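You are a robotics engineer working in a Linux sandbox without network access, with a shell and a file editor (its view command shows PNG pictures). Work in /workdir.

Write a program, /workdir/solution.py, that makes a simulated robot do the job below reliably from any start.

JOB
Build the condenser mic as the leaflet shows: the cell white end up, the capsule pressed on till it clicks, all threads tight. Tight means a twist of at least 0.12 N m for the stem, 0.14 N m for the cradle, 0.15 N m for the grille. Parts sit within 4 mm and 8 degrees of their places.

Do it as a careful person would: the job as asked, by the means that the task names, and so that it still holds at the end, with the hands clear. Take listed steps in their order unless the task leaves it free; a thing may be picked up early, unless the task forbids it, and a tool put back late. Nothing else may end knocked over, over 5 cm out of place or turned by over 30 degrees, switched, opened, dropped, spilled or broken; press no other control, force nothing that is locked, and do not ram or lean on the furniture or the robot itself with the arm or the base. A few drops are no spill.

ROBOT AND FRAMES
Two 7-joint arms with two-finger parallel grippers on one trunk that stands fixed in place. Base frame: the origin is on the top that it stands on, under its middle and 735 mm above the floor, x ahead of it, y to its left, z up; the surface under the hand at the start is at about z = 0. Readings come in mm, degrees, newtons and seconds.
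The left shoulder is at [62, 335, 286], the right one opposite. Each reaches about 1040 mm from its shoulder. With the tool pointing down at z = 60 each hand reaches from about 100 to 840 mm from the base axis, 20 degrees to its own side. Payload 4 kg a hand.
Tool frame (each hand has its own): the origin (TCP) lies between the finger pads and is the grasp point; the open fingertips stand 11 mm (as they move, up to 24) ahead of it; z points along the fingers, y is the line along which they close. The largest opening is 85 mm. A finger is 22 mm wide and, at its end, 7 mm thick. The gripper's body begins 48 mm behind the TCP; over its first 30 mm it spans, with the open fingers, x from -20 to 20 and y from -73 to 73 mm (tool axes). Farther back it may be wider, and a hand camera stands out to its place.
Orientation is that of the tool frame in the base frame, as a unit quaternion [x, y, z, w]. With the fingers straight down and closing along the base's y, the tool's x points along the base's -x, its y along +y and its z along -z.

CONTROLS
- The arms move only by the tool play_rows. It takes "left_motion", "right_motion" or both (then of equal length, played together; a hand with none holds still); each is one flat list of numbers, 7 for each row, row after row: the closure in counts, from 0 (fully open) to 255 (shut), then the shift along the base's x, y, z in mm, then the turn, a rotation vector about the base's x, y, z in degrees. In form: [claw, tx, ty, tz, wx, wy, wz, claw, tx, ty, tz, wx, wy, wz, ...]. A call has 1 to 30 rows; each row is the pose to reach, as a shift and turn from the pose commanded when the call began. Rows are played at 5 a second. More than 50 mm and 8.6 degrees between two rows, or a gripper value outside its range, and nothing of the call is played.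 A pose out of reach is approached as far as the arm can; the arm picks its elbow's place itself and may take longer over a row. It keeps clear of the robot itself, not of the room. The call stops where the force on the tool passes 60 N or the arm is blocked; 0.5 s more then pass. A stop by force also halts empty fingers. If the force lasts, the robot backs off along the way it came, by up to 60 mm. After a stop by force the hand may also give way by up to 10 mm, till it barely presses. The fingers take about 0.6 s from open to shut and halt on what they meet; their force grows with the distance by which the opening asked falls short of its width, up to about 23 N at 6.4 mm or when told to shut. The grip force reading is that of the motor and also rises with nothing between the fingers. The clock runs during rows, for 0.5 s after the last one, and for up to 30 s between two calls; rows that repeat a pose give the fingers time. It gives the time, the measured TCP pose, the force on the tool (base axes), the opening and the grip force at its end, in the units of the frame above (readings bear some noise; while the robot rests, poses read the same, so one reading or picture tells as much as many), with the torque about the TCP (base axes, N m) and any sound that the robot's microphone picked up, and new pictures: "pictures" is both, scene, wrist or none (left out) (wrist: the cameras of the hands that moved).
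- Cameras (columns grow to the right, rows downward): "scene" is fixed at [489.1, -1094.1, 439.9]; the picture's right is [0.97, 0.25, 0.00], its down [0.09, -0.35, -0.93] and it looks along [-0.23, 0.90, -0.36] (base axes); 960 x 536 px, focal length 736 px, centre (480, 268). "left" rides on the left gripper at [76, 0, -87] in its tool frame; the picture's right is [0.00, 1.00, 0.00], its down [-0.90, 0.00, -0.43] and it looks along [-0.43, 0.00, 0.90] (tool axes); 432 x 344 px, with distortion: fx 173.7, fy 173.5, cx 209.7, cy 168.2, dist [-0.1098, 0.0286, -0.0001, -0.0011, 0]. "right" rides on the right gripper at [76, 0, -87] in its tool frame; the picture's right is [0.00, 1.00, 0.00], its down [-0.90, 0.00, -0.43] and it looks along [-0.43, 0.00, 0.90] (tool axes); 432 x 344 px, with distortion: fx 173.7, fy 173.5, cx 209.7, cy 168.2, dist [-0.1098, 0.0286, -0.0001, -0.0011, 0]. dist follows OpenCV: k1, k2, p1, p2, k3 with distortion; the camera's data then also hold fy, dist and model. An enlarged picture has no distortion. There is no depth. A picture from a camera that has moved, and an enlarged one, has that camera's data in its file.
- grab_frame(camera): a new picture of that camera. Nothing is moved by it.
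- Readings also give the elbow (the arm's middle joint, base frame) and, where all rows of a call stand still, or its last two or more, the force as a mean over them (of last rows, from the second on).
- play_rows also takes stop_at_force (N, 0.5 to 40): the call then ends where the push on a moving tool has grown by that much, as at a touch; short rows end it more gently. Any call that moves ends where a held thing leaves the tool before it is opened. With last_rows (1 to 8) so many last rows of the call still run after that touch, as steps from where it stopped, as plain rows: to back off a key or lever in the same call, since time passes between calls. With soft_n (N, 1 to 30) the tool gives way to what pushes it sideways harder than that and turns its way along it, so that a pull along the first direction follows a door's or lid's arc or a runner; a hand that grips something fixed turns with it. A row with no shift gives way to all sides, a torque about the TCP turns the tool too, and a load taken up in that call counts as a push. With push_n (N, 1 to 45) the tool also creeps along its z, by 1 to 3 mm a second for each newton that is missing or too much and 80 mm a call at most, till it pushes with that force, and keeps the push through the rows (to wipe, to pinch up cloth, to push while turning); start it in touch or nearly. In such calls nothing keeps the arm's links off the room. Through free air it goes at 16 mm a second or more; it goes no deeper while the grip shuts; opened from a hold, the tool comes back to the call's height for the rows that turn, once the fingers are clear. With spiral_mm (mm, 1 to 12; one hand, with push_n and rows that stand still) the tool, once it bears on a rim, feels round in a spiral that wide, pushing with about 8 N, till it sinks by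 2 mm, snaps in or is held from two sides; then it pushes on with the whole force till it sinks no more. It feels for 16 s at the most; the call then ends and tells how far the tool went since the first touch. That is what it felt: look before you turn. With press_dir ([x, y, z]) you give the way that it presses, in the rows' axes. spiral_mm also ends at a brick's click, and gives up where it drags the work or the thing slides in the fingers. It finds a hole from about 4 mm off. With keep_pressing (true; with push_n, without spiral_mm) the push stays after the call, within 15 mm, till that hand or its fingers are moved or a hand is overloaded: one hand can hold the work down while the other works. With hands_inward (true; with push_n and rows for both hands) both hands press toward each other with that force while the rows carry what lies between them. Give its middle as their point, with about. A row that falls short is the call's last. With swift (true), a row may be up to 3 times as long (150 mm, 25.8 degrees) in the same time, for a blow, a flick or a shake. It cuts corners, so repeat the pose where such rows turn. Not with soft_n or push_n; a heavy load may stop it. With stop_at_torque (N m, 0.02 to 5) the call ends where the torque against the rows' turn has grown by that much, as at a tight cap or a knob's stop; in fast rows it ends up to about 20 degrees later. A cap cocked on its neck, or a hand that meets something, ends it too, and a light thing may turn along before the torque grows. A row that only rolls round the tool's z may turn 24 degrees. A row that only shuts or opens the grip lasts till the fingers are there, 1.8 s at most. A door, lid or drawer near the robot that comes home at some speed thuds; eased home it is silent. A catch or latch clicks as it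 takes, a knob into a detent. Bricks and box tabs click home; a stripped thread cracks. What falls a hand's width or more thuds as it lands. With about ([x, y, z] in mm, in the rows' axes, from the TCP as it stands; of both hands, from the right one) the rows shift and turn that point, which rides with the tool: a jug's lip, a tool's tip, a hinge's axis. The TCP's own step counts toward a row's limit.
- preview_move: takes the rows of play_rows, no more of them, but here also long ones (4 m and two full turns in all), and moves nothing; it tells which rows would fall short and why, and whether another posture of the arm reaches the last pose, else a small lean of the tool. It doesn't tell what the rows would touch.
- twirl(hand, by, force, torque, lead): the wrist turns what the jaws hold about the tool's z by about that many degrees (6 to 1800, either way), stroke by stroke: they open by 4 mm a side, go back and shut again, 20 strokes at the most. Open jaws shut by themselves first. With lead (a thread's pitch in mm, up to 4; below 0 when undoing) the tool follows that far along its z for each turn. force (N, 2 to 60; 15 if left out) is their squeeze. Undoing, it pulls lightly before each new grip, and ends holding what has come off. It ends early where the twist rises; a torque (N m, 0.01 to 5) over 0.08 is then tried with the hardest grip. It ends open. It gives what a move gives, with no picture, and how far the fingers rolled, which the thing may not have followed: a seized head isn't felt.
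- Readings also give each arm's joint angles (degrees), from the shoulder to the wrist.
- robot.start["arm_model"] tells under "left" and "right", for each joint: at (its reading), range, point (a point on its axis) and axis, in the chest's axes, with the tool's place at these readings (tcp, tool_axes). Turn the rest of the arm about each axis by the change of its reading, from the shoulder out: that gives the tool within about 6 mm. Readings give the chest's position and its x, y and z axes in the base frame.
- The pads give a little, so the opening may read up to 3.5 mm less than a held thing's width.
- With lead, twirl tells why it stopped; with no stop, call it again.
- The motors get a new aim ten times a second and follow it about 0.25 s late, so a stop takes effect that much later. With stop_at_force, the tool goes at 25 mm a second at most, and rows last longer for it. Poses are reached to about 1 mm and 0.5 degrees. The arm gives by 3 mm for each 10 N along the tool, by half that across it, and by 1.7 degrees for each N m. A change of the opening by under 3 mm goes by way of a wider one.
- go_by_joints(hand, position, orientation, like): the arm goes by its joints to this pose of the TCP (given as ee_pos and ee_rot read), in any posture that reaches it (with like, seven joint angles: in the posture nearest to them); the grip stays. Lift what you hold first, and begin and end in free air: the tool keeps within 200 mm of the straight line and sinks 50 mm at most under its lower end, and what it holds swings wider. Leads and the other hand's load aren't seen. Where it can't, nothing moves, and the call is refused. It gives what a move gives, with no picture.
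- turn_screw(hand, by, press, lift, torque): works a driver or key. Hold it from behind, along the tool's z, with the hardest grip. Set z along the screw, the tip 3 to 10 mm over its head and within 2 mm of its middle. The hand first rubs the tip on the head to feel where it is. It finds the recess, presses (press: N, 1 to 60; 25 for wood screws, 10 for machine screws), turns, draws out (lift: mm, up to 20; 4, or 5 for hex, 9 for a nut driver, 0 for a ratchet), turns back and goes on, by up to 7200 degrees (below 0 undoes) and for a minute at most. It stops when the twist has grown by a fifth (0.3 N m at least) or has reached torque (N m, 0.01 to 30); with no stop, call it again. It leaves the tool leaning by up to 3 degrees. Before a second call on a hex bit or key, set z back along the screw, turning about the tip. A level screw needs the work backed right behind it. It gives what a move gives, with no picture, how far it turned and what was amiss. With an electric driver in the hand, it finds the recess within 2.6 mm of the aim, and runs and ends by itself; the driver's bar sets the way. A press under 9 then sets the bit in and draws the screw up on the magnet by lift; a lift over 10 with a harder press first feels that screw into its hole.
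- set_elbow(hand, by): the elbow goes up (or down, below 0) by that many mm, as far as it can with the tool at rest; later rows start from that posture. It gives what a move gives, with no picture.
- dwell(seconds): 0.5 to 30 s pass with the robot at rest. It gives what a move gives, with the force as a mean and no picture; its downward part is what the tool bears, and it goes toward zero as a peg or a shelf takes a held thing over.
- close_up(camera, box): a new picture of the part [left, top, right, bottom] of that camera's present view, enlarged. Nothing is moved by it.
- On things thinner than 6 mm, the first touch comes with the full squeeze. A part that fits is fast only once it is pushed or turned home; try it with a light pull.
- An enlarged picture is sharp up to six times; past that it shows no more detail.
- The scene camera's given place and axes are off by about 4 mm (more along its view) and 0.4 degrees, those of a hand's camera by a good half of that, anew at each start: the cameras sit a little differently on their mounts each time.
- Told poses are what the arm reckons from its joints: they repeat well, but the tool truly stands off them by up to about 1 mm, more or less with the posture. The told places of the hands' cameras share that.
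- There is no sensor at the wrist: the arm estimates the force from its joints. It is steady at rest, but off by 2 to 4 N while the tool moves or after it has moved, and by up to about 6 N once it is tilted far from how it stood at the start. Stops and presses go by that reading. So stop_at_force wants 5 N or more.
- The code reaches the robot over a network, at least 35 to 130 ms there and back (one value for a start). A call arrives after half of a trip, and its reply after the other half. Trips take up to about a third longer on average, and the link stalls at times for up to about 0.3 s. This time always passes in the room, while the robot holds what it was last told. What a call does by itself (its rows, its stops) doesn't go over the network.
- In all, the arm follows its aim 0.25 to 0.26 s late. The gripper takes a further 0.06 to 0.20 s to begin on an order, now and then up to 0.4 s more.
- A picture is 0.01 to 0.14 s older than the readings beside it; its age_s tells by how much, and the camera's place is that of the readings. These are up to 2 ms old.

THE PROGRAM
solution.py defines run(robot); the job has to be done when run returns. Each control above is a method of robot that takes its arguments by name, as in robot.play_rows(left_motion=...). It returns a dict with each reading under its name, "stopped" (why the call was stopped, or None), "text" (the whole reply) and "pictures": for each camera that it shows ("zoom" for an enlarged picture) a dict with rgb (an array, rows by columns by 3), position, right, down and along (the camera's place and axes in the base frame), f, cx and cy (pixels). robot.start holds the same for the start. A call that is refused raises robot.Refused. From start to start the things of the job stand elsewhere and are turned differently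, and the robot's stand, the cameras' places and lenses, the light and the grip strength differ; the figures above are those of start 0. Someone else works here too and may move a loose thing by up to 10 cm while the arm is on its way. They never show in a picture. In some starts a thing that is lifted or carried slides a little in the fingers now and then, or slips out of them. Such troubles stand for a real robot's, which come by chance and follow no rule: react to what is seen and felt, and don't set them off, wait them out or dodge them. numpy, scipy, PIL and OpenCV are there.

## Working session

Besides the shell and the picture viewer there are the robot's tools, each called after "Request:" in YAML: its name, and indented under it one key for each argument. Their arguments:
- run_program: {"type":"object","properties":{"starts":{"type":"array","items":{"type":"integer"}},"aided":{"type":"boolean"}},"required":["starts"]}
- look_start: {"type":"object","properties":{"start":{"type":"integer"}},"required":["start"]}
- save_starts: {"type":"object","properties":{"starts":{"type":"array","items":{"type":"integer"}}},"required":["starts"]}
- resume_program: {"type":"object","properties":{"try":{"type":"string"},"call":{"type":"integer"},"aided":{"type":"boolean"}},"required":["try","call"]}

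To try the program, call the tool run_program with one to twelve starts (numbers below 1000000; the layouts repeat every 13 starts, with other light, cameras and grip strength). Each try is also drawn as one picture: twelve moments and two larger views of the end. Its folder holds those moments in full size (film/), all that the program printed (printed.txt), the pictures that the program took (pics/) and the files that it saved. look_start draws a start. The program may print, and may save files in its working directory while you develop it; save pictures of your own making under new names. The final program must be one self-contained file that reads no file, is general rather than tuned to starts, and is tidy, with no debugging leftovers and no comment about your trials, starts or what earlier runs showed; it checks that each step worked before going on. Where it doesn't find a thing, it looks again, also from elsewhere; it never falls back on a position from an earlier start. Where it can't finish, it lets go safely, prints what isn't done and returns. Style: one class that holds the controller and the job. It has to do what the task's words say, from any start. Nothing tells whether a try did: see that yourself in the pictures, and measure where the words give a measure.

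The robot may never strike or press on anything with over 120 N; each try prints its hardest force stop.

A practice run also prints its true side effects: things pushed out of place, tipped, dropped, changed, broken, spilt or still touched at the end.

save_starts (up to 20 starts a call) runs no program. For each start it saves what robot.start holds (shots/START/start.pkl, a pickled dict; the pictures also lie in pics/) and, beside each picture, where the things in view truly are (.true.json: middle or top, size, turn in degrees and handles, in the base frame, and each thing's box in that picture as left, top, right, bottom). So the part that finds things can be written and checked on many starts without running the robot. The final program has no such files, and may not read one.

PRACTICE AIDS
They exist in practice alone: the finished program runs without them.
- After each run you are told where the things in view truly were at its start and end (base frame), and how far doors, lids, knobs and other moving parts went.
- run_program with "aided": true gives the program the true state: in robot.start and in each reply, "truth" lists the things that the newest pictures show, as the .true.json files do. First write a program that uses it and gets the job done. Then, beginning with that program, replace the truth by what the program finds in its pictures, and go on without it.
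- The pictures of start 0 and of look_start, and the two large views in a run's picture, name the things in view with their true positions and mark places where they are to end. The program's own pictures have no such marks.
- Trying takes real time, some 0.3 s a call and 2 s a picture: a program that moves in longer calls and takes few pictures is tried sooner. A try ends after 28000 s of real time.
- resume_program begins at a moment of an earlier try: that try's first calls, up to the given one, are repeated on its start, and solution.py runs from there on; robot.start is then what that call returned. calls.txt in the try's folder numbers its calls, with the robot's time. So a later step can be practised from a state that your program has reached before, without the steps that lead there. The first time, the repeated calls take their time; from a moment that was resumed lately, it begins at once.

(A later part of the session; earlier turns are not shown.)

```bash
cd /workdir/dev; cat src/10_head.py src/20_kit.py src/30_geometry.py
```

```text
"""Builds the condenser microphone that the leaflet shows.

One hand does the assembly and finds everything with its own camera: the known shapes of the
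parts are fitted to the edges and colours in its pictures. A part that lies, leans or can't be
taken from straight above is first stood up on a free spot. The other hand fetches what the first
can't reach and holds the body while the grille is tightened.

Lengths are in mm, angles in degrees, forces in N, twists in N m.
"""
import functools
import heapq
import itertools
from types import SimpleNamespace as Record

import cv2
import numpy as np
from scipy import ndimage
from scipy.spatial.transform import Rotation

HANDS = ("left", "right")
OTHER = {"left": "right", "right": "left"}
UP = np.array([0.0, 0.0, 1.0])
CORNERS = np.array([(x, y, z) for x in (-1, 1) for y in (-1, 1) for z in (-1, 1)])
OPEN = 85.1
PICTURE = np.array([432, 344])
CAMERA = Record(offset=(75.7, 0, -87.4), turn=(-20, -20, 88.3))  # as drawn, in the tool frame

# ---------------------------------------------------------------------------------------------
# The kit. A round thing is an outline of (radius, height, finish up to the next corner), from the
# middle of its underside round to the middle of its top. Blocks are (middle, half sizes).
# ---------------------------------------------------------------------------------------------
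OUTLINES = {
    "stem": [(0, 12, "bore"), (4.8, 12, "bore"), (4.8, 0, "steel"), (10.3, 0, "steel"),
             (10.3, 12, "steel"), (9.45, 12.4, "steel"), (9.45, 39.5, "steel"), (4, 40.3, "steel"),
             (4, 48.2, "steel"), (3.05, 49, "steel"), (0, 49, None)],
    "cradle": [(4.3, 11, "dark"), (4.3, 0, "dark"), (26.8, 0, "dark"), (26.8, 36, "dark"),
               (21.7, 36, "dark"), (21.7, 11, "dark"), (4.3, 11, None)],
    "body": [(0, 0, "brass"), (21.05, 0, "brass"), (21.05, 69.1, "brass"), (16.5, 70.3, "gold"),
             (16.5, 80.3, "gold"), (7.5, 81, "bore"), (7.5, 40, "bore"), (0, 40, None)],
    "cell": [(0, 0, "steel"), (7.05, 0, "green"), (7.05, 36, "white"), (7.05, 49, "white"),
             (2.7, 49.2, "steel"), (2.7, 50.7, "steel"), (0, 50.7, None)],
    "capsule": [(0, 10, "bore"), (7.5, 10, "bore"), (7.5, 0, "white"), (12.8, 0, "white"),
                (12.8, 9.6, "gold"), (12.95, 17.8, "gold"), (10.65, 19, "gold"), (0, 19, None)],
    "ring": [(17.3, 0, "red"), (21.55, 0, "red"), (21.55, 3.2, "red"), (17.3, 3.9, "red"),
             (17.3, 0, None)],
    "grille": [(0, 40, "bore"), (16.8, 40, "bore"), (16.8, 0, "steel"), (21.45, 0, "steel"),
               (21.45, 9.5, "steel"), (21.45, 43.3, "steel"), (18.2, 47.2, "steel"), (0, 49, None)],
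    "filter": [(0, 3, "dark"), (32, 3, "dark"), (32, 0, "dark"), (36, 0, "dark"), (36, 8, "dark"),
               (32, 8, "dark"), (32, 5, "dark"), (0, 5, None)],
    "foot": [(0, 0, "dark"), (64.3, 0, "dark"), (64.3, 11.2, "dark"), (61, 14, "dark"),
             (11.3, 14, "dark"), (11.3, 18, "dark"), (5, 18, "steel"), (5, 28.5, "steel"),
             (4.1, 29.4, "steel"), (0, 29.4, None)],
}
BLOCKS = {
    "foot": [((0, -49.4, 26), (10.6, 8.4, 13.3)), ((0, -49.4, 39.4), (5.15, 3.15, 0.01))],
    "socket": [((0, -49.4, 39.3), (10.6, 8.4, 0.01)), ((0, -49.4, 39.4), (5.15, 3.15, 0.01))],
    "filter": [((0, -95, 4), (4.6, 59, 2.6))],
    "board": [((0, 0, 4.5), (280, 90, 4.5)), ((220, 45, 22), (15, 13, 13)),
              ((110, -55, 16), (11, 11, 7)), ((245, -45, 13), (6, 25, 4))],
    "leaflet": [((0, 0.5, 148.5), (210, 0.5, 148.5))],
}
LINES = {"fingers": [((x0, side * y0, z0), (x1, side * y1, z1)) for side in (-1, 1)
                     for x0, y0, z0, x1, y1, z1 in ((11.5, 44.15, -25, 11.5, 44.15, 5),
                                                    (11.5, 49.25, -25, 11.5, 49.25, 5),
                                                    (-11.1, 43, -14, -11.1, 43, 5),
                                                    (-6, 43, 10.45, 6, 43, 10.45),
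                                                    (11.5, 44.7, -27.8, 11.5, 48.7, -27.8))],
         "leaflet": [((-201.3, 0, 7.4), (201.3, 0, 7.4))]
                    + [((x, 0, 7.4), (x, 0, 240)) for x in (-201.3, 201.3)]}
SPACING = {"fingers": 1.0, "socket": 1.0, "board": 8.0, "leaflet": 8.0}
# Each finish's tones beside those of the table's wood, and their spread
FINISHES = {
    "wood": ((-0.1, 0, 0), (0.35, 0.035, 0.05)),
    "blue": ((-0.4, -0.33, 0.39), (0.35, 0.045, 0.045)),
    "paper": ((0.2, -0.07, 0.14), (0.3, 0.025, 0.03)),
    "white": ((0.1, -0.09, 0.16), (0.35, 0.05, 0.06)),
    "steel": ((0.1, -0.12, 0.21), (0.4, 0.05, 0.06)),
    "brass": ((-0.1, -0.03, 0.0), (0.5, 0.06, 0.14)),
    "gold": ((-0.25, 0.07, -0.62), (0.45, 0.1, 0.25)),
    "green": ((-0.8, -0.55, -0.1), (0.35, 0.2, 0.18)),
    "red": ((-0.5, 0.9, 0.33), (0.45, 0.3, 0.1)),
    "dark": ((-1.4, -0.12, 0.21), (0.45, 0.06, 0.09)),
    "bore": ((-1.6, 0, -0.1), (0.5, 0.2, 0.4)),
}
MIRRORS = ("steel", "brass", "gold")
LOOSE = ("cradle", "body", "grille", "cell", "capsule", "ring", "stem")  # the plainest to see first
LEAFLET_LEAN = 29.4
BOARD_HALF = np.array([280.0, 90.0])
BOARD_TOP = 9.0
WALL = 430.0  # nothing reaches farther behind the board's middle line than this

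# Where the ring and the pop filter are kept on the board: base and turn
HOLDERS = {"ring": ((245, -45, 17), (0, 0, 0)), "filter": ((220, 49, 163), (90, 0, 0))}
FILTER_TIP = np.array([0.0, -154.0, 4.0])
SOCKET = np.array([0.0, -49.4, 0.0])

# The leaflet's steps: what each part goes on, and how high its lower end stands over the foot's
# underside as it meets that, as it rests on it and in the end. A thread is tightened in steps
# of `creep` till it lastingly takes `twist`; the fingers slip on the thin stem soon above that.
STEPS = {
    "stem": Record(on="foot", meets=29.4, rests=24, ends=18, pitch=1.5, creep=8.0, twist=0.15),
    "cradle": Record(on="stem", meets=67, rests=63, ends=58, pitch=1.25, creep=1.5, twist=0.3),
    "body": Record(on="cradle", meets=94, rests=69, ends=69, pitch=0),
    "cell": Record(on="body", meets=150, rests=116, ends=109, pitch=0),
    "capsule": Record(on="body", meets=160, rests=150, ends=150, pitch=0),
    "ring": Record(on="body", meets=150, rests=143, ends=139, pitch=0),
    "grille": Record(on="body", meets=150, rests=146, ends=143, pitch=1.0, creep=1.5, twist=0.3),
    "filter": Record(on="foot", meets=39.4, rests=14.5, ends=14.5, pitch=0),
}
# How a part is gripped: its width, the stretch of its flank that the pads may hold, and how high
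# the fingertips stand on it when it is taken from above: at best, and where there is less room.
GRIPS = {
    "stem": Record(width=18.9, flank=(13, 39.5), tips=(16.8,)),
    "cradle": Record(width=53.8, flank=(0, 36), tips=(16.4,)),
    "body": Record(width=42.1, flank=(0, 69), tips=(41, 43)),
    "cell": Record(width=14.1, flank=(0, 49), tips=(34, 37)),
    "capsule": Record(width=25.7, flank=(0, 18), tips=(3.5, 6.5)),
    "ring": Record(width=43.0, flank=(0, 3.5), tips=(-4, 1.3)),
    "grille": Record(width=42.9, flank=(0, 43), tips=(28,)),
    "filter": Record(width=8.0),
}
PLAY = 12.0  # how much wider than a part the fingers open
HOVER = 65.0  # how far back along the fingers the hand stands for its first close look
LIFT = 50.0
SPINS = 48  # grasps are tried from so many sides
STROKE = 220.0
WRIST_END = 140.0
TIME_LIMIT = 2400.0  # no new attempt is begun after so many seconds


# ---------------------------------------------------------------------------------------------
# Geometry
# ---------------------------------------------------------------------------------------------
def norm(v):
    return np.linalg.norm(v, axis=-1)


def unit(v):
    v = np.asarray(v, float)
    return v / np.maximum(norm(v), 1e-9)[..., None]


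def turn(vector):
    """The matrix of a rotation vector in degrees (or of a stack of them)."""
    return Rotation.from_rotvec(np.array(vector, float), degrees=True).as_matrix()


def turn_between(start, end):
    """The rotation vector that takes the axes `start` to the axes `end`."""
    return Rotation.from_matrix(end @ start.T).as_rotvec(degrees=True)


def angle_between(a, b):
    return np.degrees(np.arccos(np.clip(np.sum(unit(a) * unit(b), -1), -1, 1)))


def turn_onto(start, end):
    """The matrix of the least turn that takes one direction to another."""
    return turn(unit(np.cross(start, end) + 1e-12) * angle_between(start, end)[..., None])


def heading(angle):
    a = np.radians(angle)
    return np.stack([np.cos(a), np.sin(a), 0 * a], -1)


def axes_along(z):
    """Some axes (as columns) whose third is z."""
    z = unit(z)
    helper = np.where(np.abs(z[..., :1]) < 0.9, [1.0, 0, 0], [0, 1.0, 0])
    y = unit(np.cross(z, helper))
    return np.stack([np.cross(y, z), y, z], -1)


def fingers_down(yaw):
    """Tool axes with the fingers down and the camera's side toward the heading `yaw`."""
    x = heading(np.asarray(yaw, float))
    z = np.broadcast_to(-UP, x.shape)
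    return np.stack([x, np.cross(z, x), z], -1)


def box(centre, axes, half):
    return Record(round=False, centre=np.asarray(centre, float), axes=axes, half=np.array(half))


def rod(start, end, radius):
    start, end = np.asarray(start, float), np.asarray(end, float)
    return Record(round=True, centre=(start + end) / 2, axes=axes_along(end - start),
                  half=np.array([radius, radius, norm(end - start) / 2]))


def distance(solid, points):
    """Signed distance of points from a box or a rod."""
    local = (points - solid.centre) @ solid.axes
    if solid.round:
        excess = np.stack([np.hypot(local[..., 0], local[..., 1]), np.abs(local[..., 2])], -1)
        excess -= solid.half[1:]
    else:
        excess = np.abs(local) - solid.half
    return norm(np.maximum(excess, 0)) + np.minimum(excess.max(-1), 0)


def gap(solids, points, radii):
    """The least gap between the solids and a cloud of balls (last axis), for each cloud."""
    least = np.full(points.shape[:-2], 1e3)
    if least.size:
        flat = points.reshape(-1, 3)
        low, high = flat.min(0) - 120, flat.max(0) + 120
        for solid in solids:
            reach = np.abs(solid.axes) @ solid.half
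            if np.all(solid.centre + reach > low) and np.all(solid.centre - reach < high):
                least = np.minimum(least, (distance(solid, points) - radii).min(-1))
    return least


def placed(points, position, axes):
    """Points given in a frame, for a pose of that frame or a stack of poses."""
    return np.asarray(position)[..., None, :] + points @ np.swapaxes(axes, -1, -2)


def tool_poses(held, bases, axes):
    """The tool poses that bring a thing given in the tool frame to a pose or a stack of poses."""
    tool = axes @ held.axes.T
    return bases - tool @ held.base, tool


def tip_reach(opening):
    """How far the fingertips stand ahead of the TCP."""
    return np.sqrt(57.15 ** 2 - (opening / 2 - 5.5) ** 2) - 32.8


def finger_solids(position, axes, opening):
    """The fingers and the palm, as they hide things from the hand's camera."""
    y, tip = opening / 2, tip_reach(opening)
    blocks = [((0, y + 3.5, tip - 19), (11.5, 3.5, 19)), ((0, y + 9, tip - 25), (8, 5, 19)),
              ((0, y + 20, tip - 52), (14, 20, 16)), ((0, 37, -70), (20, 37, 20))]
    return [box(position + axes @ (np.array(centre) * (1, side, 1)), axes, half)
            for centre, half in blocks for side in (-1, 1)]


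def hand_balls(opening):
    """The gripper, its camera and the wrist as balls in the tool frame: x, y, z, radius."""
    y, tip = opening / 2, tip_reach(opening)
    finger = [(x, y + dy, tip, 0) for x in (-11, 0, 11) for dy in (0, 7)]
    finger += [(x, y + 3.5, tip - back, 3.5) for x in (-7.5, 0, 7.5) for back in (4, 11, 19, 28)]
    finger += [(x, y + 7, tip - back, 6.5) for x in (-5, 5) for back in (11, 20, 29, 37)]
    finger += [(x, y + dy, tip - back, 9) for x in (-6, 6) for dy, back in ((9, 44), (18, 47))]
    for t in (0, 0.33, 0.67, 1):
        outer = np.interp(t, (0, 1), (y + 26, 57)), np.interp(t, (0, 1), (tip - 50, -62 - 0.6 * y))
        inner = np.interp(t, (0, 1), (y + 7, 13)), np.interp(t, (0, 1), (tip - 44, -75))
        finger += [(x, *outer, 10) for x in (-6, 6)] + [(x, *inner, 7) for x in (-13, 13)]
    side = finger + [(0, 8, -68, 20), (0, 22, -86, 23), (-42, 7, -95, 16), (-42, 7, -111, 16),
                     (80, 6, -100, 22), (58, 28, -151, 23)]
    middle = [(50, 0, -118, 12), (58, 0, -151, 23), (0, 0, -125, 41), (0, 0, -155, 45)]
    middle += [(0, 0, z, 50) for z in (-190, -230, -270, -310)]
    balls = np.vstack([side, np.array(side) * [1, -1, 1, 1], middle])
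    balls[:, 3] += np.clip(0.07 * (tip - 20 - balls[:, 2]), 0, 8)
    return balls


# ---------------------------------------------------------------------------------------------
# The arms
# ---------------------------------------------------------------------------------------------
def arm_from(model, chest, chest_axes):
    """An arm's joints and tool in the base frame, restated for all joints at zero."""
    arm = Record(points=np.array(model["point"]) @ chest_axes + chest,
                 axes=unit(np.array(model["axis"]) @ chest_axes),
                 tcp=np.array(model["tcp"]) @ chest_axes + chest,
                 tool=(np.array(model["tool_axes"]) @ chest_axes).T,
                 limits=np.array(model["range"]))
    arm.tcp, arm.tool, arm.points, arm.axes = forward(arm, -np.array(model["at"]))
    arm.signs = np.sign([arm.axes[i, 1 if i % 2 else 2] for i in range(7)])
    arm.shoulder = np.append(arm.points[0, :2], arm.points[1, 2])
    arm.lengths = np.diff([arm.points[1, 2], arm.points[3, 2], arm.points[5, 2], arm.tcp[2]])
    return arm


def forward(arm, angles):
    """TCP, tool axes, joint places and joint axes for a posture or a stack of postures."""
    angles = np.asarray(angles, float)
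    rotation = np.broadcast_to(np.eye(3), angles.shape[:-1] + (3, 3))
    shift = np.zeros(angles.shape[:-1] + (3,))
    points, axes = [], []
    for i, (point, axis) in enumerate(zip(arm.points, arm.axes)):
        points.append(rotation @ point + shift)
        axes.append(rotation @ axis)
        rotation = rotation @ turn(angles[..., i, None] * axis)
        shift = points[-1] - rotation @ point
    return rotation @ arm.tcp + shift, rotation @ arm.tool, np.stack(points, -2), np.stack(axes, -2)


def inverse(arm, positions, axes, flipped=False):
    """Elbow-up postures for a stack of tool poses, and how far each stays from the joints' ends."""
    upper, fore, hand = arm.lengths
    aim = np.array(positions, float)
    for _ in range(2):
        wrist = aim - hand * axes[:, :, 2] - arm.shoulder
        span = norm(wrist)
        bend = np.arccos(np.clip((span ** 2 - upper ** 2 - fore ** 2) / (2 * upper * fore), -1, 1))
        swing = np.arctan2(wrist[:, 1], wrist[:, 0])
        lean = (np.arctan2(norm(wrist[:, :2]), wrist[:, 2])
                - np.arctan2(fore * np.sin(bend), upper + fore * np.cos(bend)))
        forearm = Rotation.from_euler("ZY", np.c_[swing, lean + bend]).as_matrix()
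        rest = np.swapaxes(forearm, 1, 2) @ axes @ arm.tool.T
        way = -1 if flipped else 1
        roll = np.arctan2(way * rest[:, 1, 2], way * rest[:, 0, 2])
        pitch = way * np.arccos(np.clip(rest[:, 2, 2], -1, 1))
        twist = np.arctan2(way * rest[:, 2, 1], -way * rest[:, 2, 0])
        angles = np.degrees(np.c_[swing, lean, 0 * lean, bend, roll, pitch, twist]) * arm.signs
        aim += np.clip(positions - forward(arm, angles)[0], -20, 20)
    room = np.minimum(angles - arm.limits[:, 0], arm.limits[:, 1] - angles)
    return angles, (room - [10, 8, 0, 3, 15, 6, 20] - [0, 0, 0, 12, 0, 0, 0]
                    * (angles < 60)).min(1)


def link_balls(points):
    """Centres of balls along the upper arm and the forearm, from the joints' places."""
    t = np.linspace(0, 1, 7)[:, None]
    shoulder, elbow, wrist = (points[..., i, None, :] for i in (1, 3, 5))
    return np.concatenate([shoulder + t[2:] * (elbow - shoulder), elbow + t[1:] * (wrist - elbow)], -2)


TRUNK = [rod((0, 0, 0), (0, 0, 90), 50), box((-29, 0, 96), np.eye(3), (98, 36, 13)),
         rod((-15, 0, 100), (-245, 0, 1100), 30)]
LINK_RADIUS = 55.0
```

```bash
cd /workdir/dev; cat src/40_shapes.py src/45_sight.py src/47_find.py
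```

```text
# ---------------------------------------------------------------------------------------------
# Things: a name from the kit, a base point and axes
# ---------------------------------------------------------------------------------------------
def thing_at(name, base, axes):
    return Record(name=name, base=np.array(base, float), axes=axes)


def out_of_frame(thing, position, axes):
    """A thing given in a frame, restated in the frame outside that."""
    return thing_at(thing.name, position + axes @ thing.base, axes @ thing.axes)


def into_frame(thing, position, axes):
    return thing_at(thing.name, (thing.base - position) @ axes, axes.T @ thing.axes)


def end_of(thing):
    """The end of a part that goes in first, and the direction that is to point up."""
    if thing.name == "filter":
        return thing.base + thing.axes @ FILTER_TIP, thing.axes[:, 1]
    return thing.base, thing.axes[:, 2]


@functools.cache
def outline_of(name):
    return np.array([corner[:2] for corner in OUTLINES.get(name, [(0, 0)])], float)


def size_of(name):
    """A round thing's radius and length."""
    return outline_of(name).max(0)


def middle_of(thing):
    return thing.base + thing.axes[:, 2] * size_of(thing.name)[1] / 2


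def ring_of(count):
    return heading(np.arange(count) * 360 / count)


@functools.cache
def section_of(name):
    """The inside of an outline as a picture, four pixels to the mm."""
    section = np.zeros((400, 400), np.uint8)
    cv2.fillPoly(section, [np.round(np.where(outline_of(name) == 0, (-9, 0), outline_of(name)) * 4
                                    + (0, 8)).astype(np.int32)], 1)
    return cv2.erode(section, np.ones((3, 3))) > 0


def is_hidden(name, points, eye):
    """Which of its own points a thing hides from an eye, all in the thing's frame."""
    steps = np.geomspace(1, 90, 28)[:, None, None]
    sight = points + steps * unit(eye - points)
    radius = np.clip(np.round(4 * norm(sight[..., :2])), 0, 399).astype(int)
    height = np.clip(np.round(4 * sight[..., 2] + 8), 0, 399).astype(int)
    hidden = section_of(name)[height, radius]
    for centre, half in BLOCKS.get(name, []):
        hidden |= np.all(np.abs(sight - centre) < np.array(half) - 0.15, -1)
    return hidden.any(0)


@functools.cache
def creases_of(name, spacing):
    """Points along a thing's own edges, and the edges' directions."""
    points, directions = [np.zeros((0, 3))], [np.zeros((0, 3))]
    for radius, height in np.unique(outline_of(name), axis=0):
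        if radius:
            ring = ring_of(max(12, int(2 * np.pi * radius / spacing)))
            points.append(radius * ring + height * UP)
            directions.append(np.cross(UP, ring))
    lines = list(LINES.get(name, []))
    for centre, half in BLOCKS.get(name, []):
        lines += [(centre + a * half, centre + b * half) for a in CORNERS for b in CORNERS
                  if np.sum(a < b) == 1 and np.all(a <= b)]
    for start, end in np.array(lines, float):
        count = int(norm(end - start) / spacing) + 1
        points.append(start + (np.arange(count)[:, None] + 0.5) / count * (end - start))
        directions.append(np.tile(unit(end - start), (count, 1)))
    return np.vstack(points), np.vstack(directions)


def edges_of(name, eye, spacing):
    """The edges and flanks of a thing that an eye sees, in the thing's frame."""
    points, directions = ([part] for part in creases_of(name, spacing))
    outline, far = outline_of(name), max(norm(eye[:2]), 1e-3)
    for (radius, low), (next_radius, high) in zip(outline, outline[1:]):
        if abs(radius - next_radius) < 0.2 and high > low + 2 and radius < far:
            heights = np.arange(low + 1, high, spacing)[:, None]
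            for side in (-1, 1):
                angle = np.arctan2(eye[1], eye[0]) + side * np.arccos(radius / far)
                points.append(radius * heading(np.degrees(angle)) + heights * UP)
                directions.append(UP + 0 * heights)
    points, directions = np.vstack(points), np.vstack(directions)
    seen = ~is_hidden(name, points, eye)
    return points[seen], directions[seen]


@functools.cache
def skin_of(name):
    """Patches of a round thing's surface: middles, normals, areas and finishes."""
    patches = []
    for (*start, finish), (*end, _) in zip(OUTLINES[name], OUTLINES[name][1:]):
        side = np.subtract(end, start)
        spacing = 2.5 + size_of(name)[0] / 7
        count = int(norm(side) / spacing) + 1
        for radius, height in start + (np.arange(count)[:, None] + 0.5) / count * side:
            ring = ring_of(max(5, int(2 * np.pi * radius / spacing)))
            area = 2 * np.pi * radius * norm(side) / count / len(ring)
            patches += [(radius * out + height * UP, unit(side[1] * out - side[0] * UP), area, finish)
                        for out in ring]
    return tuple(np.array(column) for column in zip(*patches))


@functools.cache
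def skin_seen(name, slant, skip):
    """The patches that an eye sees from `slant` degrees off the axis, toward the thing's x."""
    points, normals, areas, finishes = (column[::skip] for column in skin_of(name))
    toward = turn((0, slant, 0)) @ UP
    facing = normals @ toward
    seen = (facing > 0.15) & ~is_hidden(name, points, 400 * toward)
    return Record(points=points[seen], areas=(areas * facing)[seen],
                  mirrored=(2 * facing[:, None] * normals - toward)[seen],
                  is_mirror=np.isin(finishes[seen], MIRRORS),
                  finishes=np.array([list(FINISHES).index(finish) for finish in finishes[seen]]))


@functools.cache
def rods_of(name):
    """A round thing as a stack of rods: (low end, high end, radius) for each."""
    outline, rods = outline_of(name), []
    for (radius, low), (next_radius, high) in zip(outline, outline[1:]):
        if high > low:
            radius = max(radius, next_radius)
            if rods and rods[-1][2] - radius < 2:
                rods[-1] = (rods[-1][0], high, max(radius, rods[-1][2]))
            elif radius:
                rods.append((low, high, radius))
    return rods


def solids_of(thing):
    axis = thing.axes[:, 2]
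    solids = [rod(thing.base + low * axis, thing.base + high * axis, radius)
              for low, high, radius in rods_of(thing.name)]
    return solids + [box(thing.base + thing.axes @ centre, thing.axes, half)
                     for centre, half in BLOCKS.get(thing.name, [])]


@functools.cache
def shell_of(name):
    """Points on the outside of a thing, close enough together to stand for it."""
    points = [radius * ring_of(12) + height * UP for low, high, radius in rods_of(name)
              for height in np.linspace(low, high, int((high - low) / 12) + 2)]
    points += [np.vstack([share * size_of(name)[0] * ring_of(8) for share in (0.3, 0.65)])]
    points += [centre + CORNERS * half * (1, share, 1) for centre, half in BLOCKS.get(name, [])
               for share in (0.3, 0.65, 1)]
    return np.vstack(points)


def balls_of(thing):
    points = placed(shell_of(thing.name), thing.base, thing.axes)
    return np.c_[points, np.zeros(len(points))]


def ground_height(board, points):
    """The height of the table or the board under points."""
    local = np.abs((points - board.base) @ board.axes)[..., :2]
    return np.where(np.all(local < BOARD_HALF, -1), BOARD_TOP, 0.0)


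def resting_bases(name, board, middles, axes):
    """The bases of a thing let down on the table or the board, for stacks of places and axes."""
    bases = middles - axes[..., 2] * size_of(name)[1] / 2
    shell = placed(shell_of(name), bases, axes)
    return bases + (ground_height(board, shell) - shell[..., 2]).max(-1)[..., None] * UP


# ---------------------------------------------------------------------------------------------
# Pictures
# ---------------------------------------------------------------------------------------------
def tones(rgb):
    """Brightness, redness and blueness on a log scale, where light only shifts the first."""
    red, green, blue = np.moveaxis(np.log(np.asarray(rgb, np.float32) + 12), -1, 0)
    return np.stack([(red + green + blue) / 3, red - green, blue - green], -1)


def view_of(picture, eye, axes):
    """A picture with its camera, and with the strength and direction of its edges."""
    view = Record(tones=tones(cv2.GaussianBlur(picture["rgb"].astype(np.float32), (0, 0), 0.8)),
                  eye=eye, axes=axes, f=picture["f"], centre=np.array([picture["cx"], picture["cy"]]) - 0.5,
                  blind=np.zeros(picture["rgb"].shape[:2], np.float32))
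    across, down = (cv2.Sobel(view.tones, -1, *way, scale=1 / 8) * (1, 1.5, 1.5) for way in ((1, 0), (0, 1)))
    grain = np.median(np.sum(across ** 2 + down ** 2, -1))
    view.edges = np.stack([np.sum(across ** 2 - down ** 2, -1), np.sum(2 * across * down, -1)], -1)
    view.edges = cv2.GaussianBlur((view.edges / (6 * grain + 3e-4)).astype(np.float32), (0, 0), 0.7)
    return view


def project(view, points):
    local = (points - view.eye) @ view.axes
    return view.centre + view.f * local[..., :2] / np.maximum(local[..., 2:], 1)


def sample(image, pixels, outside=0.0):
    """An image's values at pixels, in their arrangement."""
    flat = pixels.reshape(-1, 2).astype(np.float32)
    padded = np.vstack([flat, np.zeros((-len(flat) % 1024 + 1024, 2), np.float32)]).reshape(-1, 1024, 2)
    values = cv2.remap(image, padded, None, cv2.INTER_LINEAR, borderValue=(outside,) * 4)
    return values.reshape(-1, *image.shape[2:])[:len(flat)].reshape(pixels.shape[:-1] + image.shape[2:])


def edge_clues(view, thing, blur):
    """Compares a thing's edges with a picture's, looking `blur` mm to either side.

    Gives for each edge point: where it is, the direction in which it was sought, how far off the
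    picture's edge lies (mm), how sure that is (0 to 1), and the blur that was used.
    """
    eye = (view.eye - thing.base) @ thing.axes
    spacing = SPACING.get(thing.name, 2.0)
    points, directions = edges_of(thing.name, eye, spacing)
    points, directions = placed(points, thing.base, thing.axes), directions @ thing.axes.T
    seen = sample(view.blind, project(view, points), outside=1) < 0.01
    points, directions = points[seen], directions[seen]
    across = unit(np.cross(directions, points - view.eye))
    pixels = project(view, points)
    tangent = unit(project(view, points + 0.1 * directions) - pixels)
    normal = tangent[:, ::-1] * (1, -1)
    scale = np.sum((project(view, points + 0.1 * across) - pixels) * normal, -1) * 10
    width = np.maximum(blur * np.abs(scale), 0.9)
    steps = np.linspace(-3, 3, 2 * int(np.clip(4 * width.max(initial=0), 8, 60)) + 1)
    tensor = sample(view.edges, pixels[:, None] + (width[:, None] * steps)[..., None] * normal[:, None])
    twice = np.stack([normal[:, 0] ** 2 - normal[:, 1] ** 2, 2 * normal[:, 0] * normal[:, 1]], -1)
    energy = np.maximum(np.sum(tensor * twice[:, None], -1), 0)
    crest = ndimage.maximum_filter1d(energy, 5 if blur * view.f > 600 else 7, axis=1)
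    clue = (energy / (crest + 1e-6)) ** 4 * crest / (crest + 1) * np.exp(-steps ** 2 / 2)
    offset = (clue @ steps) / (clue.sum(1) + 1e-6) * width / scale
    return points, across, offset, clue.max(1, initial=0), width / np.abs(scale)


def refine(thing, views, slack, blurs=(3, 2, 1.2, 0.7, 0.4, 0.2, 0.2), pivot=None):
    """Moves a thing till its edges lie on those in the pictures, and notes their support.

    `slack` is how far it may be from where it is given: three shifts and three turns about the
    pivot, or six such rows for any other six ways to move.
    """
    slack = np.diag(slack) if np.ndim(slack) == 1 else np.array(slack)
    pivot = middle_of(thing) if pivot is None else pivot
    fitted, moved = thing_at(thing.name, thing.base, thing.axes), np.zeros(len(slack))
    for blur in np.repeat(blurs, 2):
        points, across, offset, sure, width = map(np.concatenate, zip(
            *(edge_clues(view, fitted, blur) for view in views)))
        lever = points - pivot - (moved @ slack)[:3]
        effect = np.c_[across, np.radians(np.cross(lever, across))] @ slack.T
        weight = (sure / width) ** 2 / 2
        moved += np.linalg.solve(effect.T * weight @ effect + np.eye(len(slack)),
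                                 1.3 * effect.T @ (weight * offset) - moved)
        shift, rotation = (moved @ slack)[:3], turn((moved @ slack)[3:])
        fitted.base, fitted.axes = pivot + shift + rotation @ (thing.base - pivot), rotation @ thing.axes
    fitted.support = sure.sum() / (len(sure) + 10)
    fitted.evidence = np.sum(sure - 0.25) * SPACING.get(thing.name, 2.0)
    return fitted


def add_colours(view, wood):
    """Notes for each pixel how much likelier each finish is there than the bare table or board."""
    likeness = np.stack([
        np.exp(-0.5 * np.square((view.tones - np.float32(wood + mean)) / np.float32(spread)).sum(-1))
        for mean, spread in FINISHES.values()], -1)
    view.likeness = np.float16(likeness)
    view.odds = np.float16(np.log((likeness + 0.1) / (likeness[..., :2].max(-1, keepdims=True) + 0.1)))
    del view.tones
    view.known = view.blind.copy()
    return view


def paint(view, mask, solids, margin=1.0):
    """Marks where solids show in a picture."""
    for solid in solids:
        corners = np.vstack([ring_of(16) + UP, ring_of(16) - UP]) if solid.round else CORNERS
        corners = placed(corners * (solid.half + margin), solid.centre, solid.axes)
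        depth = (corners - view.eye) @ view.axes[:, 2]
        if depth.max() > 20:
            near = depth < 20
            share = ((depth[~near, None] - 20) / (depth[~near, None] - depth[near]))[..., None]
            cut = corners[~near, None] + share * (corners[near] - corners[~near, None])
            pixels = project(view, np.vstack([corners[~near], cut.reshape(-1, 3)]))
            cv2.fillConvexPoly(mask, cv2.convexHull(np.round(pixels).astype(np.int32)), 1)


def showing(views, point, reach):
    """The views that show something within `reach` of a point."""
    return [view for view in views if is_in_view(view, point, reach)]


def is_in_view(view, points, reach):
    depth = (points - view.eye) @ view.axes[:, 2]
    size = np.array(view.blind.shape[::-1])
    beyond = (np.abs(project(view, points) - size / 2) - size / 2).max(-1)
    return (depth > 30) & (beyond * depth < 1.3 * reach * view.f)


def seen_as(views, points, finishes):
    """For each view and point, how like one of the finishes it looks; NaN where it isn't seen."""
    columns = [list(FINISHES).index(finish) for finish in finishes]
    return np.array([np.where(sample(view.known, project(view, points), outside=1) < 0.01,
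                              sample(np.float32(view.likeness[..., columns]).max(-1), project(view, points)), np.nan)
                     for view in views])


def grid(xs, ys, z=0.0):
    return np.stack(np.broadcast_arrays(np.asarray(xs)[None], np.asarray(ys)[:, None], z), -1)


def wood_tones(views):
    """The table's tones: the commonest that has the board's blue beside it."""
    pixels = np.vstack([view.tones[::4, ::4][view.blind[::4, ::4] == 0] for view in views])
    pixels = pixels[pixels[:, 0] > np.median(pixels[:, 0]) - 0.6]
    bins = np.arange(-1, 1.001, 0.02)
    counts = ndimage.gaussian_filter(np.histogram2d(pixels[:, 1], pixels[:, 2], [bins, bins])[0], 1)
    blue = ndimage.shift(counts, -np.array(FINISHES["blue"][0][1:]) / 0.02, order=1)
    hue = bins[list(np.unravel_index(np.argmax(counts * blue), counts.shape))] + 0.01
    return np.median(pixels[norm(pixels[:, 1:] - hue) < 0.05], 0)


def find_board(views):
    """The blue board, with its y pointing away from the robot, or None."""
    places = grid(np.arange(-400, 1200, 8), np.arange(-1000, 1000, 8), BOARD_TOP)
    blue, wood = (np.nansum(seen_as(views, places, [finish]), 0) for finish in ("blue", "wood"))
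    votes = np.clip(blue - wood, -1, 1).astype(np.float32)
    stencil = grid(np.arange(-320, 321, 8), np.arange(-320, 321, 8))
    best, board = 250, None
    for yaw in range(0, 180, 2):
        inside = np.all(np.abs(stencil @ turn(yaw * UP))[..., :2] < BOARD_HALF, -1)
        score = cv2.filter2D(votes, -1, inside.astype(np.float32), borderType=cv2.BORDER_CONSTANT)
        if score.max() > best:
            best, centre = score.max(), places.reshape(-1, 3)[score.argmax()] * (1, 1, 0)
            away = np.sign(heading(yaw + 90.0) @ centre)
            board = thing_at("board", centre, turn((yaw + 90 - 90 * away) * UP))
    return board and refine(board, views, (15, 15, 0, 0, 0, 3), blurs=(10, 6, 4, 2, 1, 0.5))


def find_leaflet(views, board):
    """The leaning sheet behind the board, or None."""
    inside = grid(np.arange(-204, 205, 17), np.arange(4, 120, 14)).reshape(-1, 3)[:, (0, 2, 1)]
    around = np.array([(x, 0, z) for x in (-222, -216, 216, 222) for z in range(4, 120, 10)]
                      + [(x, 0, z) for x in range(-204, 205, 17) for z in (-4, -10)])
    sheet, signs = np.vstack([inside, around]), np.r_[np.ones(len(inside)), -np.ones(len(around))]
    papers = [(view.likeness[..., 2] - view.likeness[..., 0]) * (1 - view.known) for view in views]
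    leaflet = thing_at("leaflet", board.base + board.axes @ (0, 170, 0), board.axes)
    for step, count in ((10, 10), (3, 4)):
        steps = step * np.arange(-count, count + 1)
        bases = placed(grid(1.6 * steps, steps).reshape(-1, 3), leaflet.base, board.axes)
        best, start = 40, leaflet.axes[:, 0]
        for yaw in 0.4 * steps[np.abs(steps) < 70]:
            along = turn(yaw * UP) @ start
            axes = np.stack([along, np.cross(UP, along), UP], -1) @ turn((-LEAFLET_LEAN, 0, 0))
            score = sum(sample(paper, project(view, placed(sheet, bases, axes))) @ signs
                        for view, paper in zip(views, papers))
            if score.max() > best:
                best, leaflet = score.max(), thing_at("leaflet", bases[score.argmax()], axes)
        if best == 40:
            return None
    return refine(leaflet, views, (5, 5, 0, 0, 0, 2), blurs=(3, 2, 1, 0.5), pivot=leaflet.base)


def find_heaps(views, board):
    """Rods that stand for whatever else lies on the table and is bigger than any part."""
    places = placed(grid(np.arange(-640, 641, 4), np.arange(-280, 400, 4), 8.0), board.base, board.axes)
    bare = np.fmax.reduce(seen_as(views, places, ["wood", "blue"]), 0)
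    room = 4 * ndimage.distance_transform_edt(ndimage.binary_closing(bare < 0.05, iterations=2))
    pieces = ndimage.label(room > 10)[0]
    room[~np.isin(pieces, pieces[room > 40])] = 0
    heaps = []
    while room.max() > 12 and len(heaps) < 40:
        centre, radius = places.reshape(-1, 3)[room.argmax()] * (1, 1, 0), room.max()
        heaps.append(rod(centre, centre + min(1.6 * radius, 130) * UP, radius))
        room[norm((places - centre)[..., :2]) + room < 1.15 * radius + 12] = 0
    return heaps


def colour_evidence(name, views, bases, directions, skip=1):
    """How well the pictures' colours speak for a round thing, for stacks of bases and axis directions.

    With `skip`, only one in so many patches of its surface is looked at.
    """
    evidence, middles = np.zeros(len(bases)), bases + directions * size_of(name)[1] / 2
    for view in views:
        shown = np.flatnonzero(is_in_view(view, middles, norm(size_of(name))))
        along, toward = directions[shown], unit(view.eye - middles[shown])
        slants = np.round(angle_between(along, toward) / 10) * 10
        side = unit(np.cross(along, toward) + 1e-6)
        axes = np.stack([np.cross(side, along), side, along], -1)
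        for slant in set(slants):
            skin, these = skin_seen(name, slant, skip), slants == slant
            local = np.float32(view.axes.T @ axes[these]) @ np.float32(skin.points.T)
            local += np.float32((bases[shown[these]] - view.eye) @ view.axes)[..., None]
            column, row = (np.clip(float(view.f) * local[:, i] / local[:, 2] + float(view.centre[i] + 0.5),
                                   0, view.known.shape[1 - i] - 1).astype(int) for i in (0, 1))
            inside = (np.minimum(column, row) > 0) & (column + 1 < view.known.shape[1]) & (row + 1 < len(view.known))
            patches = view.odds[row, column, skin.finishes] * (inside - inside * view.known[row, column])
            # Metal that mirrors the table looks like the table.
            shows_table = skin.is_mirror & (axes[these, 2] @ skin.mirrored.T < 0.25)
            evidence[shown[these]] += np.where(shows_table, np.maximum(patches, 0) / 2, patches) @ skin.areas
    return evidence


def stances(board):
    """Directions that a part's axis may have: on flat ground, and against the board's edge."""
    flat = np.vstack([UP, -UP, ring_of(24)])
    leaning = [turn(lean * way) @ UP for lean in (14, 27) for way in ring_of(4)]
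    propped = [unit(way + rise * UP) for rise in (-0.3, 0.3) for way in ring_of(16)]
    return flat @ board.axes.T, np.vstack([leaning, propped]) @ board.axes.T


def settle_on_edges(guess, views, board, blurs):
    """Fits a part as it stands on flat ground, or freely where it lies or leans."""
    if abs(guess.axes[2, 2]) > 0.999:
        fitted = refine(guess, views, (5, 5, 0.5, 0, 0, 0), blurs)
    else:
        fitted = refine(guess, views, (5, 5, 2, 8, 8, 8), blurs)
    colours = colour_evidence(guess.name, views, fitted.base[None], fitted.axes[None, :, 2])[0]
    fitted.colours = colours
    fitted.score = (colours + 8 * fitted.evidence) * (1 if fitted.axes[2, 2] > 0.99999 else 0.92)
    return fitted


def find_part(name, views, board, places):
    """The likeliest pose of a loose part with its middle over one of the places, or None."""
    radius, length = size_of(name)
    finishes = set(skin_of(name)[3]) - {"brass", "bore"}
    heights = np.arange(5, length + 15, 12)[:, None, None] * UP
    views = showing(views, places.mean((0, 1)), norm(np.ptp(places, (0, 1))) / 2 + 50)
    hints = [seen_as(views, places + height, finishes) > 0.3 for height in heights]
    hints = np.any([hint.sum(0) >= min(len(views), 2 if len(views) > 8 else 1) for hint in hints], 0)
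    reach = int(max(radius, length / 3) / norm(places[0, 1] - places[0, 0])) | 1
    places = places[ndimage.uniform_filter(hints.astype(float), reach + 2) > 0.1]
    to_edge = np.abs((np.abs((places - board.base) @ board.axes)[:, :2] - BOARD_HALF).max(1))
    flat, on_edge = stances(board)
    middles = np.vstack([np.repeat(places, len(flat), 0), np.repeat(places[to_edge < length], len(on_edge), 0)])
    directions = np.vstack([np.tile(flat, (len(places), 1)), np.tile(on_edge, (np.sum(to_edge < length), 1))])
    if not len(middles):
        return None
    axes = axes_along(directions)
    bases = np.vstack([resting_bases(name, board, middles[i:i + 5000], axes[i:i + 5000])
                       for i in range(0, len(middles), 5000)])
    likeliest = np.argsort(-colour_evidence(name, views, bases, directions, skip=7))[:4000]
    middles, directions, bases, axes = (stack[likeliest] for stack in (middles, directions, bases, axes))
    evidence, fits = colour_evidence(name, views, bases, directions), []
    evidence *= np.where(np.abs(directions[:, 2]) > 0.999, 1.25, 1)
    top, tried = evidence.max(), np.zeros(len(middles))
    while len(fits) < 10 and evidence.max() > max(0.35 * top, 40):
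        i = evidence.argmax()
        near = showing(views, middles[i], length + radius)
        fits.append(settle_on_edges(thing_at(name, bases[i], axes[i]), near, board, (3, 2, 1.2, 0.7, 0.4)))
        alike = (angle_between(directions, directions[i]) < 25) & (
            (np.abs(directions[:, 2]) > 0.999) == (abs(directions[i, 2]) > 0.999))
        apart = norm(middles - middles[i])
        tried += apart < 30
        evidence[alike & (apart < 10) | (tried > 4)] = 0
    return max(fits, key=lambda fit: fit.score, default=None)



def fit_at_rest(guess, views, board):
    """Fits a part whose place is known to a few mm. One view doesn't tell its height or its lean."""
    rest = resting_bases(guess.name, board, middle_of(guess), guess.axes)
    start = thing_at(guess.name, rest if abs(rest[2] - guess.base[2]) < 3.5 else guess.base, guess.axes)
    return refine(start, views, (4, 4, 0.05, 0, 0, 4 * (abs(guess.axes[2, 2]) < 0.999)))


def fit_in_hand(held, views, position, axes):
    """Fits a part between the pads, where it can slide and swing in their plane only."""
    def fit(slide, sink, swing, blurs):
        ways = np.diag([slide, 0.15, sink, 0.3, swing, 0.1])
        return refine(held, views, np.c_[ways[:, :3] @ axes.T, ways[:, 3:] @ axes.T], blurs,
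                      pivot=position + 12 * axes[:, 2])

    firm, slid = fit(0.7, 0.4, 0.5, (1, 0.6, 0.4, 0.2, 0.2)), fit(2, 6, 5, (4, 3, 2, 1.2, 0.7, 0.4, 0.2, 0.2))
    return slid if slid.support > firm.support + 0.05 else firm


def fit_filter_in_hand(held, views, position, axes):
    """Fits the pop filter, which the camera sees edge-on, by where its dark shape ends."""
    def rise_at(points, outward, spread):
        """How much brighter it is just outside of points in the tool frame than just inside."""
        across = points[:, None, None] + np.outer(spread, (0, 1, 0))[:, None]
        steps = outward[:, None, None] * np.array([0.25, 0.5, 0.9, 1.4])[:, None]
        outside, inside = (np.fmax.reduce([
            sample(np.exp(view.tones[..., 0]), project(view, position + (across + side * steps) @ axes.T), np.nan)
            for view in views]) for side in (1, -1))
        return np.nan_to_num(outside - inside).mean((1, 2))

    local, eye = into_frame(held, position, axes), (views[0].eye - position) @ axes
    middle, radius = middle_of(local), size_of("filter")[0]
    slides = grid(np.arange(-6, 6, 0.15), np.arange(-5, 25, 0.25)).reshape(-1, 3)[:, (0, 2, 1)]
    back = (eye - middle - slides) * (1, 0, 1)
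    slant = np.degrees(np.arccos(radius / norm(back)))[:, None]
    rims = [np.einsum("nij,nj->ni", turn(side * slant * (0, 1, 0)), unit(back)) for side in (-1, 1)]
    rises = sum(rise_at(middle + slides + radius * rim, rim, (-2.7, 2.7)) for rim in rims)
    centre = middle + slides[np.argmax(rises - 0.5 * np.abs(slides[:, 0]) - 0.1 * np.abs(slides[:, 2]))]
    swings = turn(np.arange(-8, 8, 0.04)[:, None] * (0, 1, 0))
    corners = centre + swings @ (end_of(local)[0] - middle + (BLOCKS["filter"][0][1][0], 0, 0))
    rises = rise_at(corners, unit(np.cross(corners - eye, (0, 1, 0))), (-1.2, 0, 1.2))
    swing = swings[rises.argmax()]
    found = out_of_frame(thing_at("filter", centre + swing @ (local.base - middle), swing @ local.axes),
                         position, axes)
    fit = refine(found, views, np.kron(np.eye(2), axes.T) * np.array([0, 0.3, 0, 0.4, 0, 0.2])[:, None],
                 (1, 0.6, 0.4, 0.2, 0.2), pivot=position + 12 * axes[:, 2])
    fit.support *= rises.max() > 8
    return fit


def is_white_end_up(cell, view):
    """Whether the cell's flank is greener at its lower end than at its upper end."""
    side = unit(np.cross(np.cross(cell.axes[:, 2], view.eye - cell.base), cell.axes[:, 2]))
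    spots = cell.base + 7 * side + np.array([[5, 7, 9, 11], [40, 42, 44, 46]])[..., None] * cell.axes[:, 2]
    low, high = np.median(sample(view.tones[..., 1], project(view, spots)), 1)
    return low < high
```

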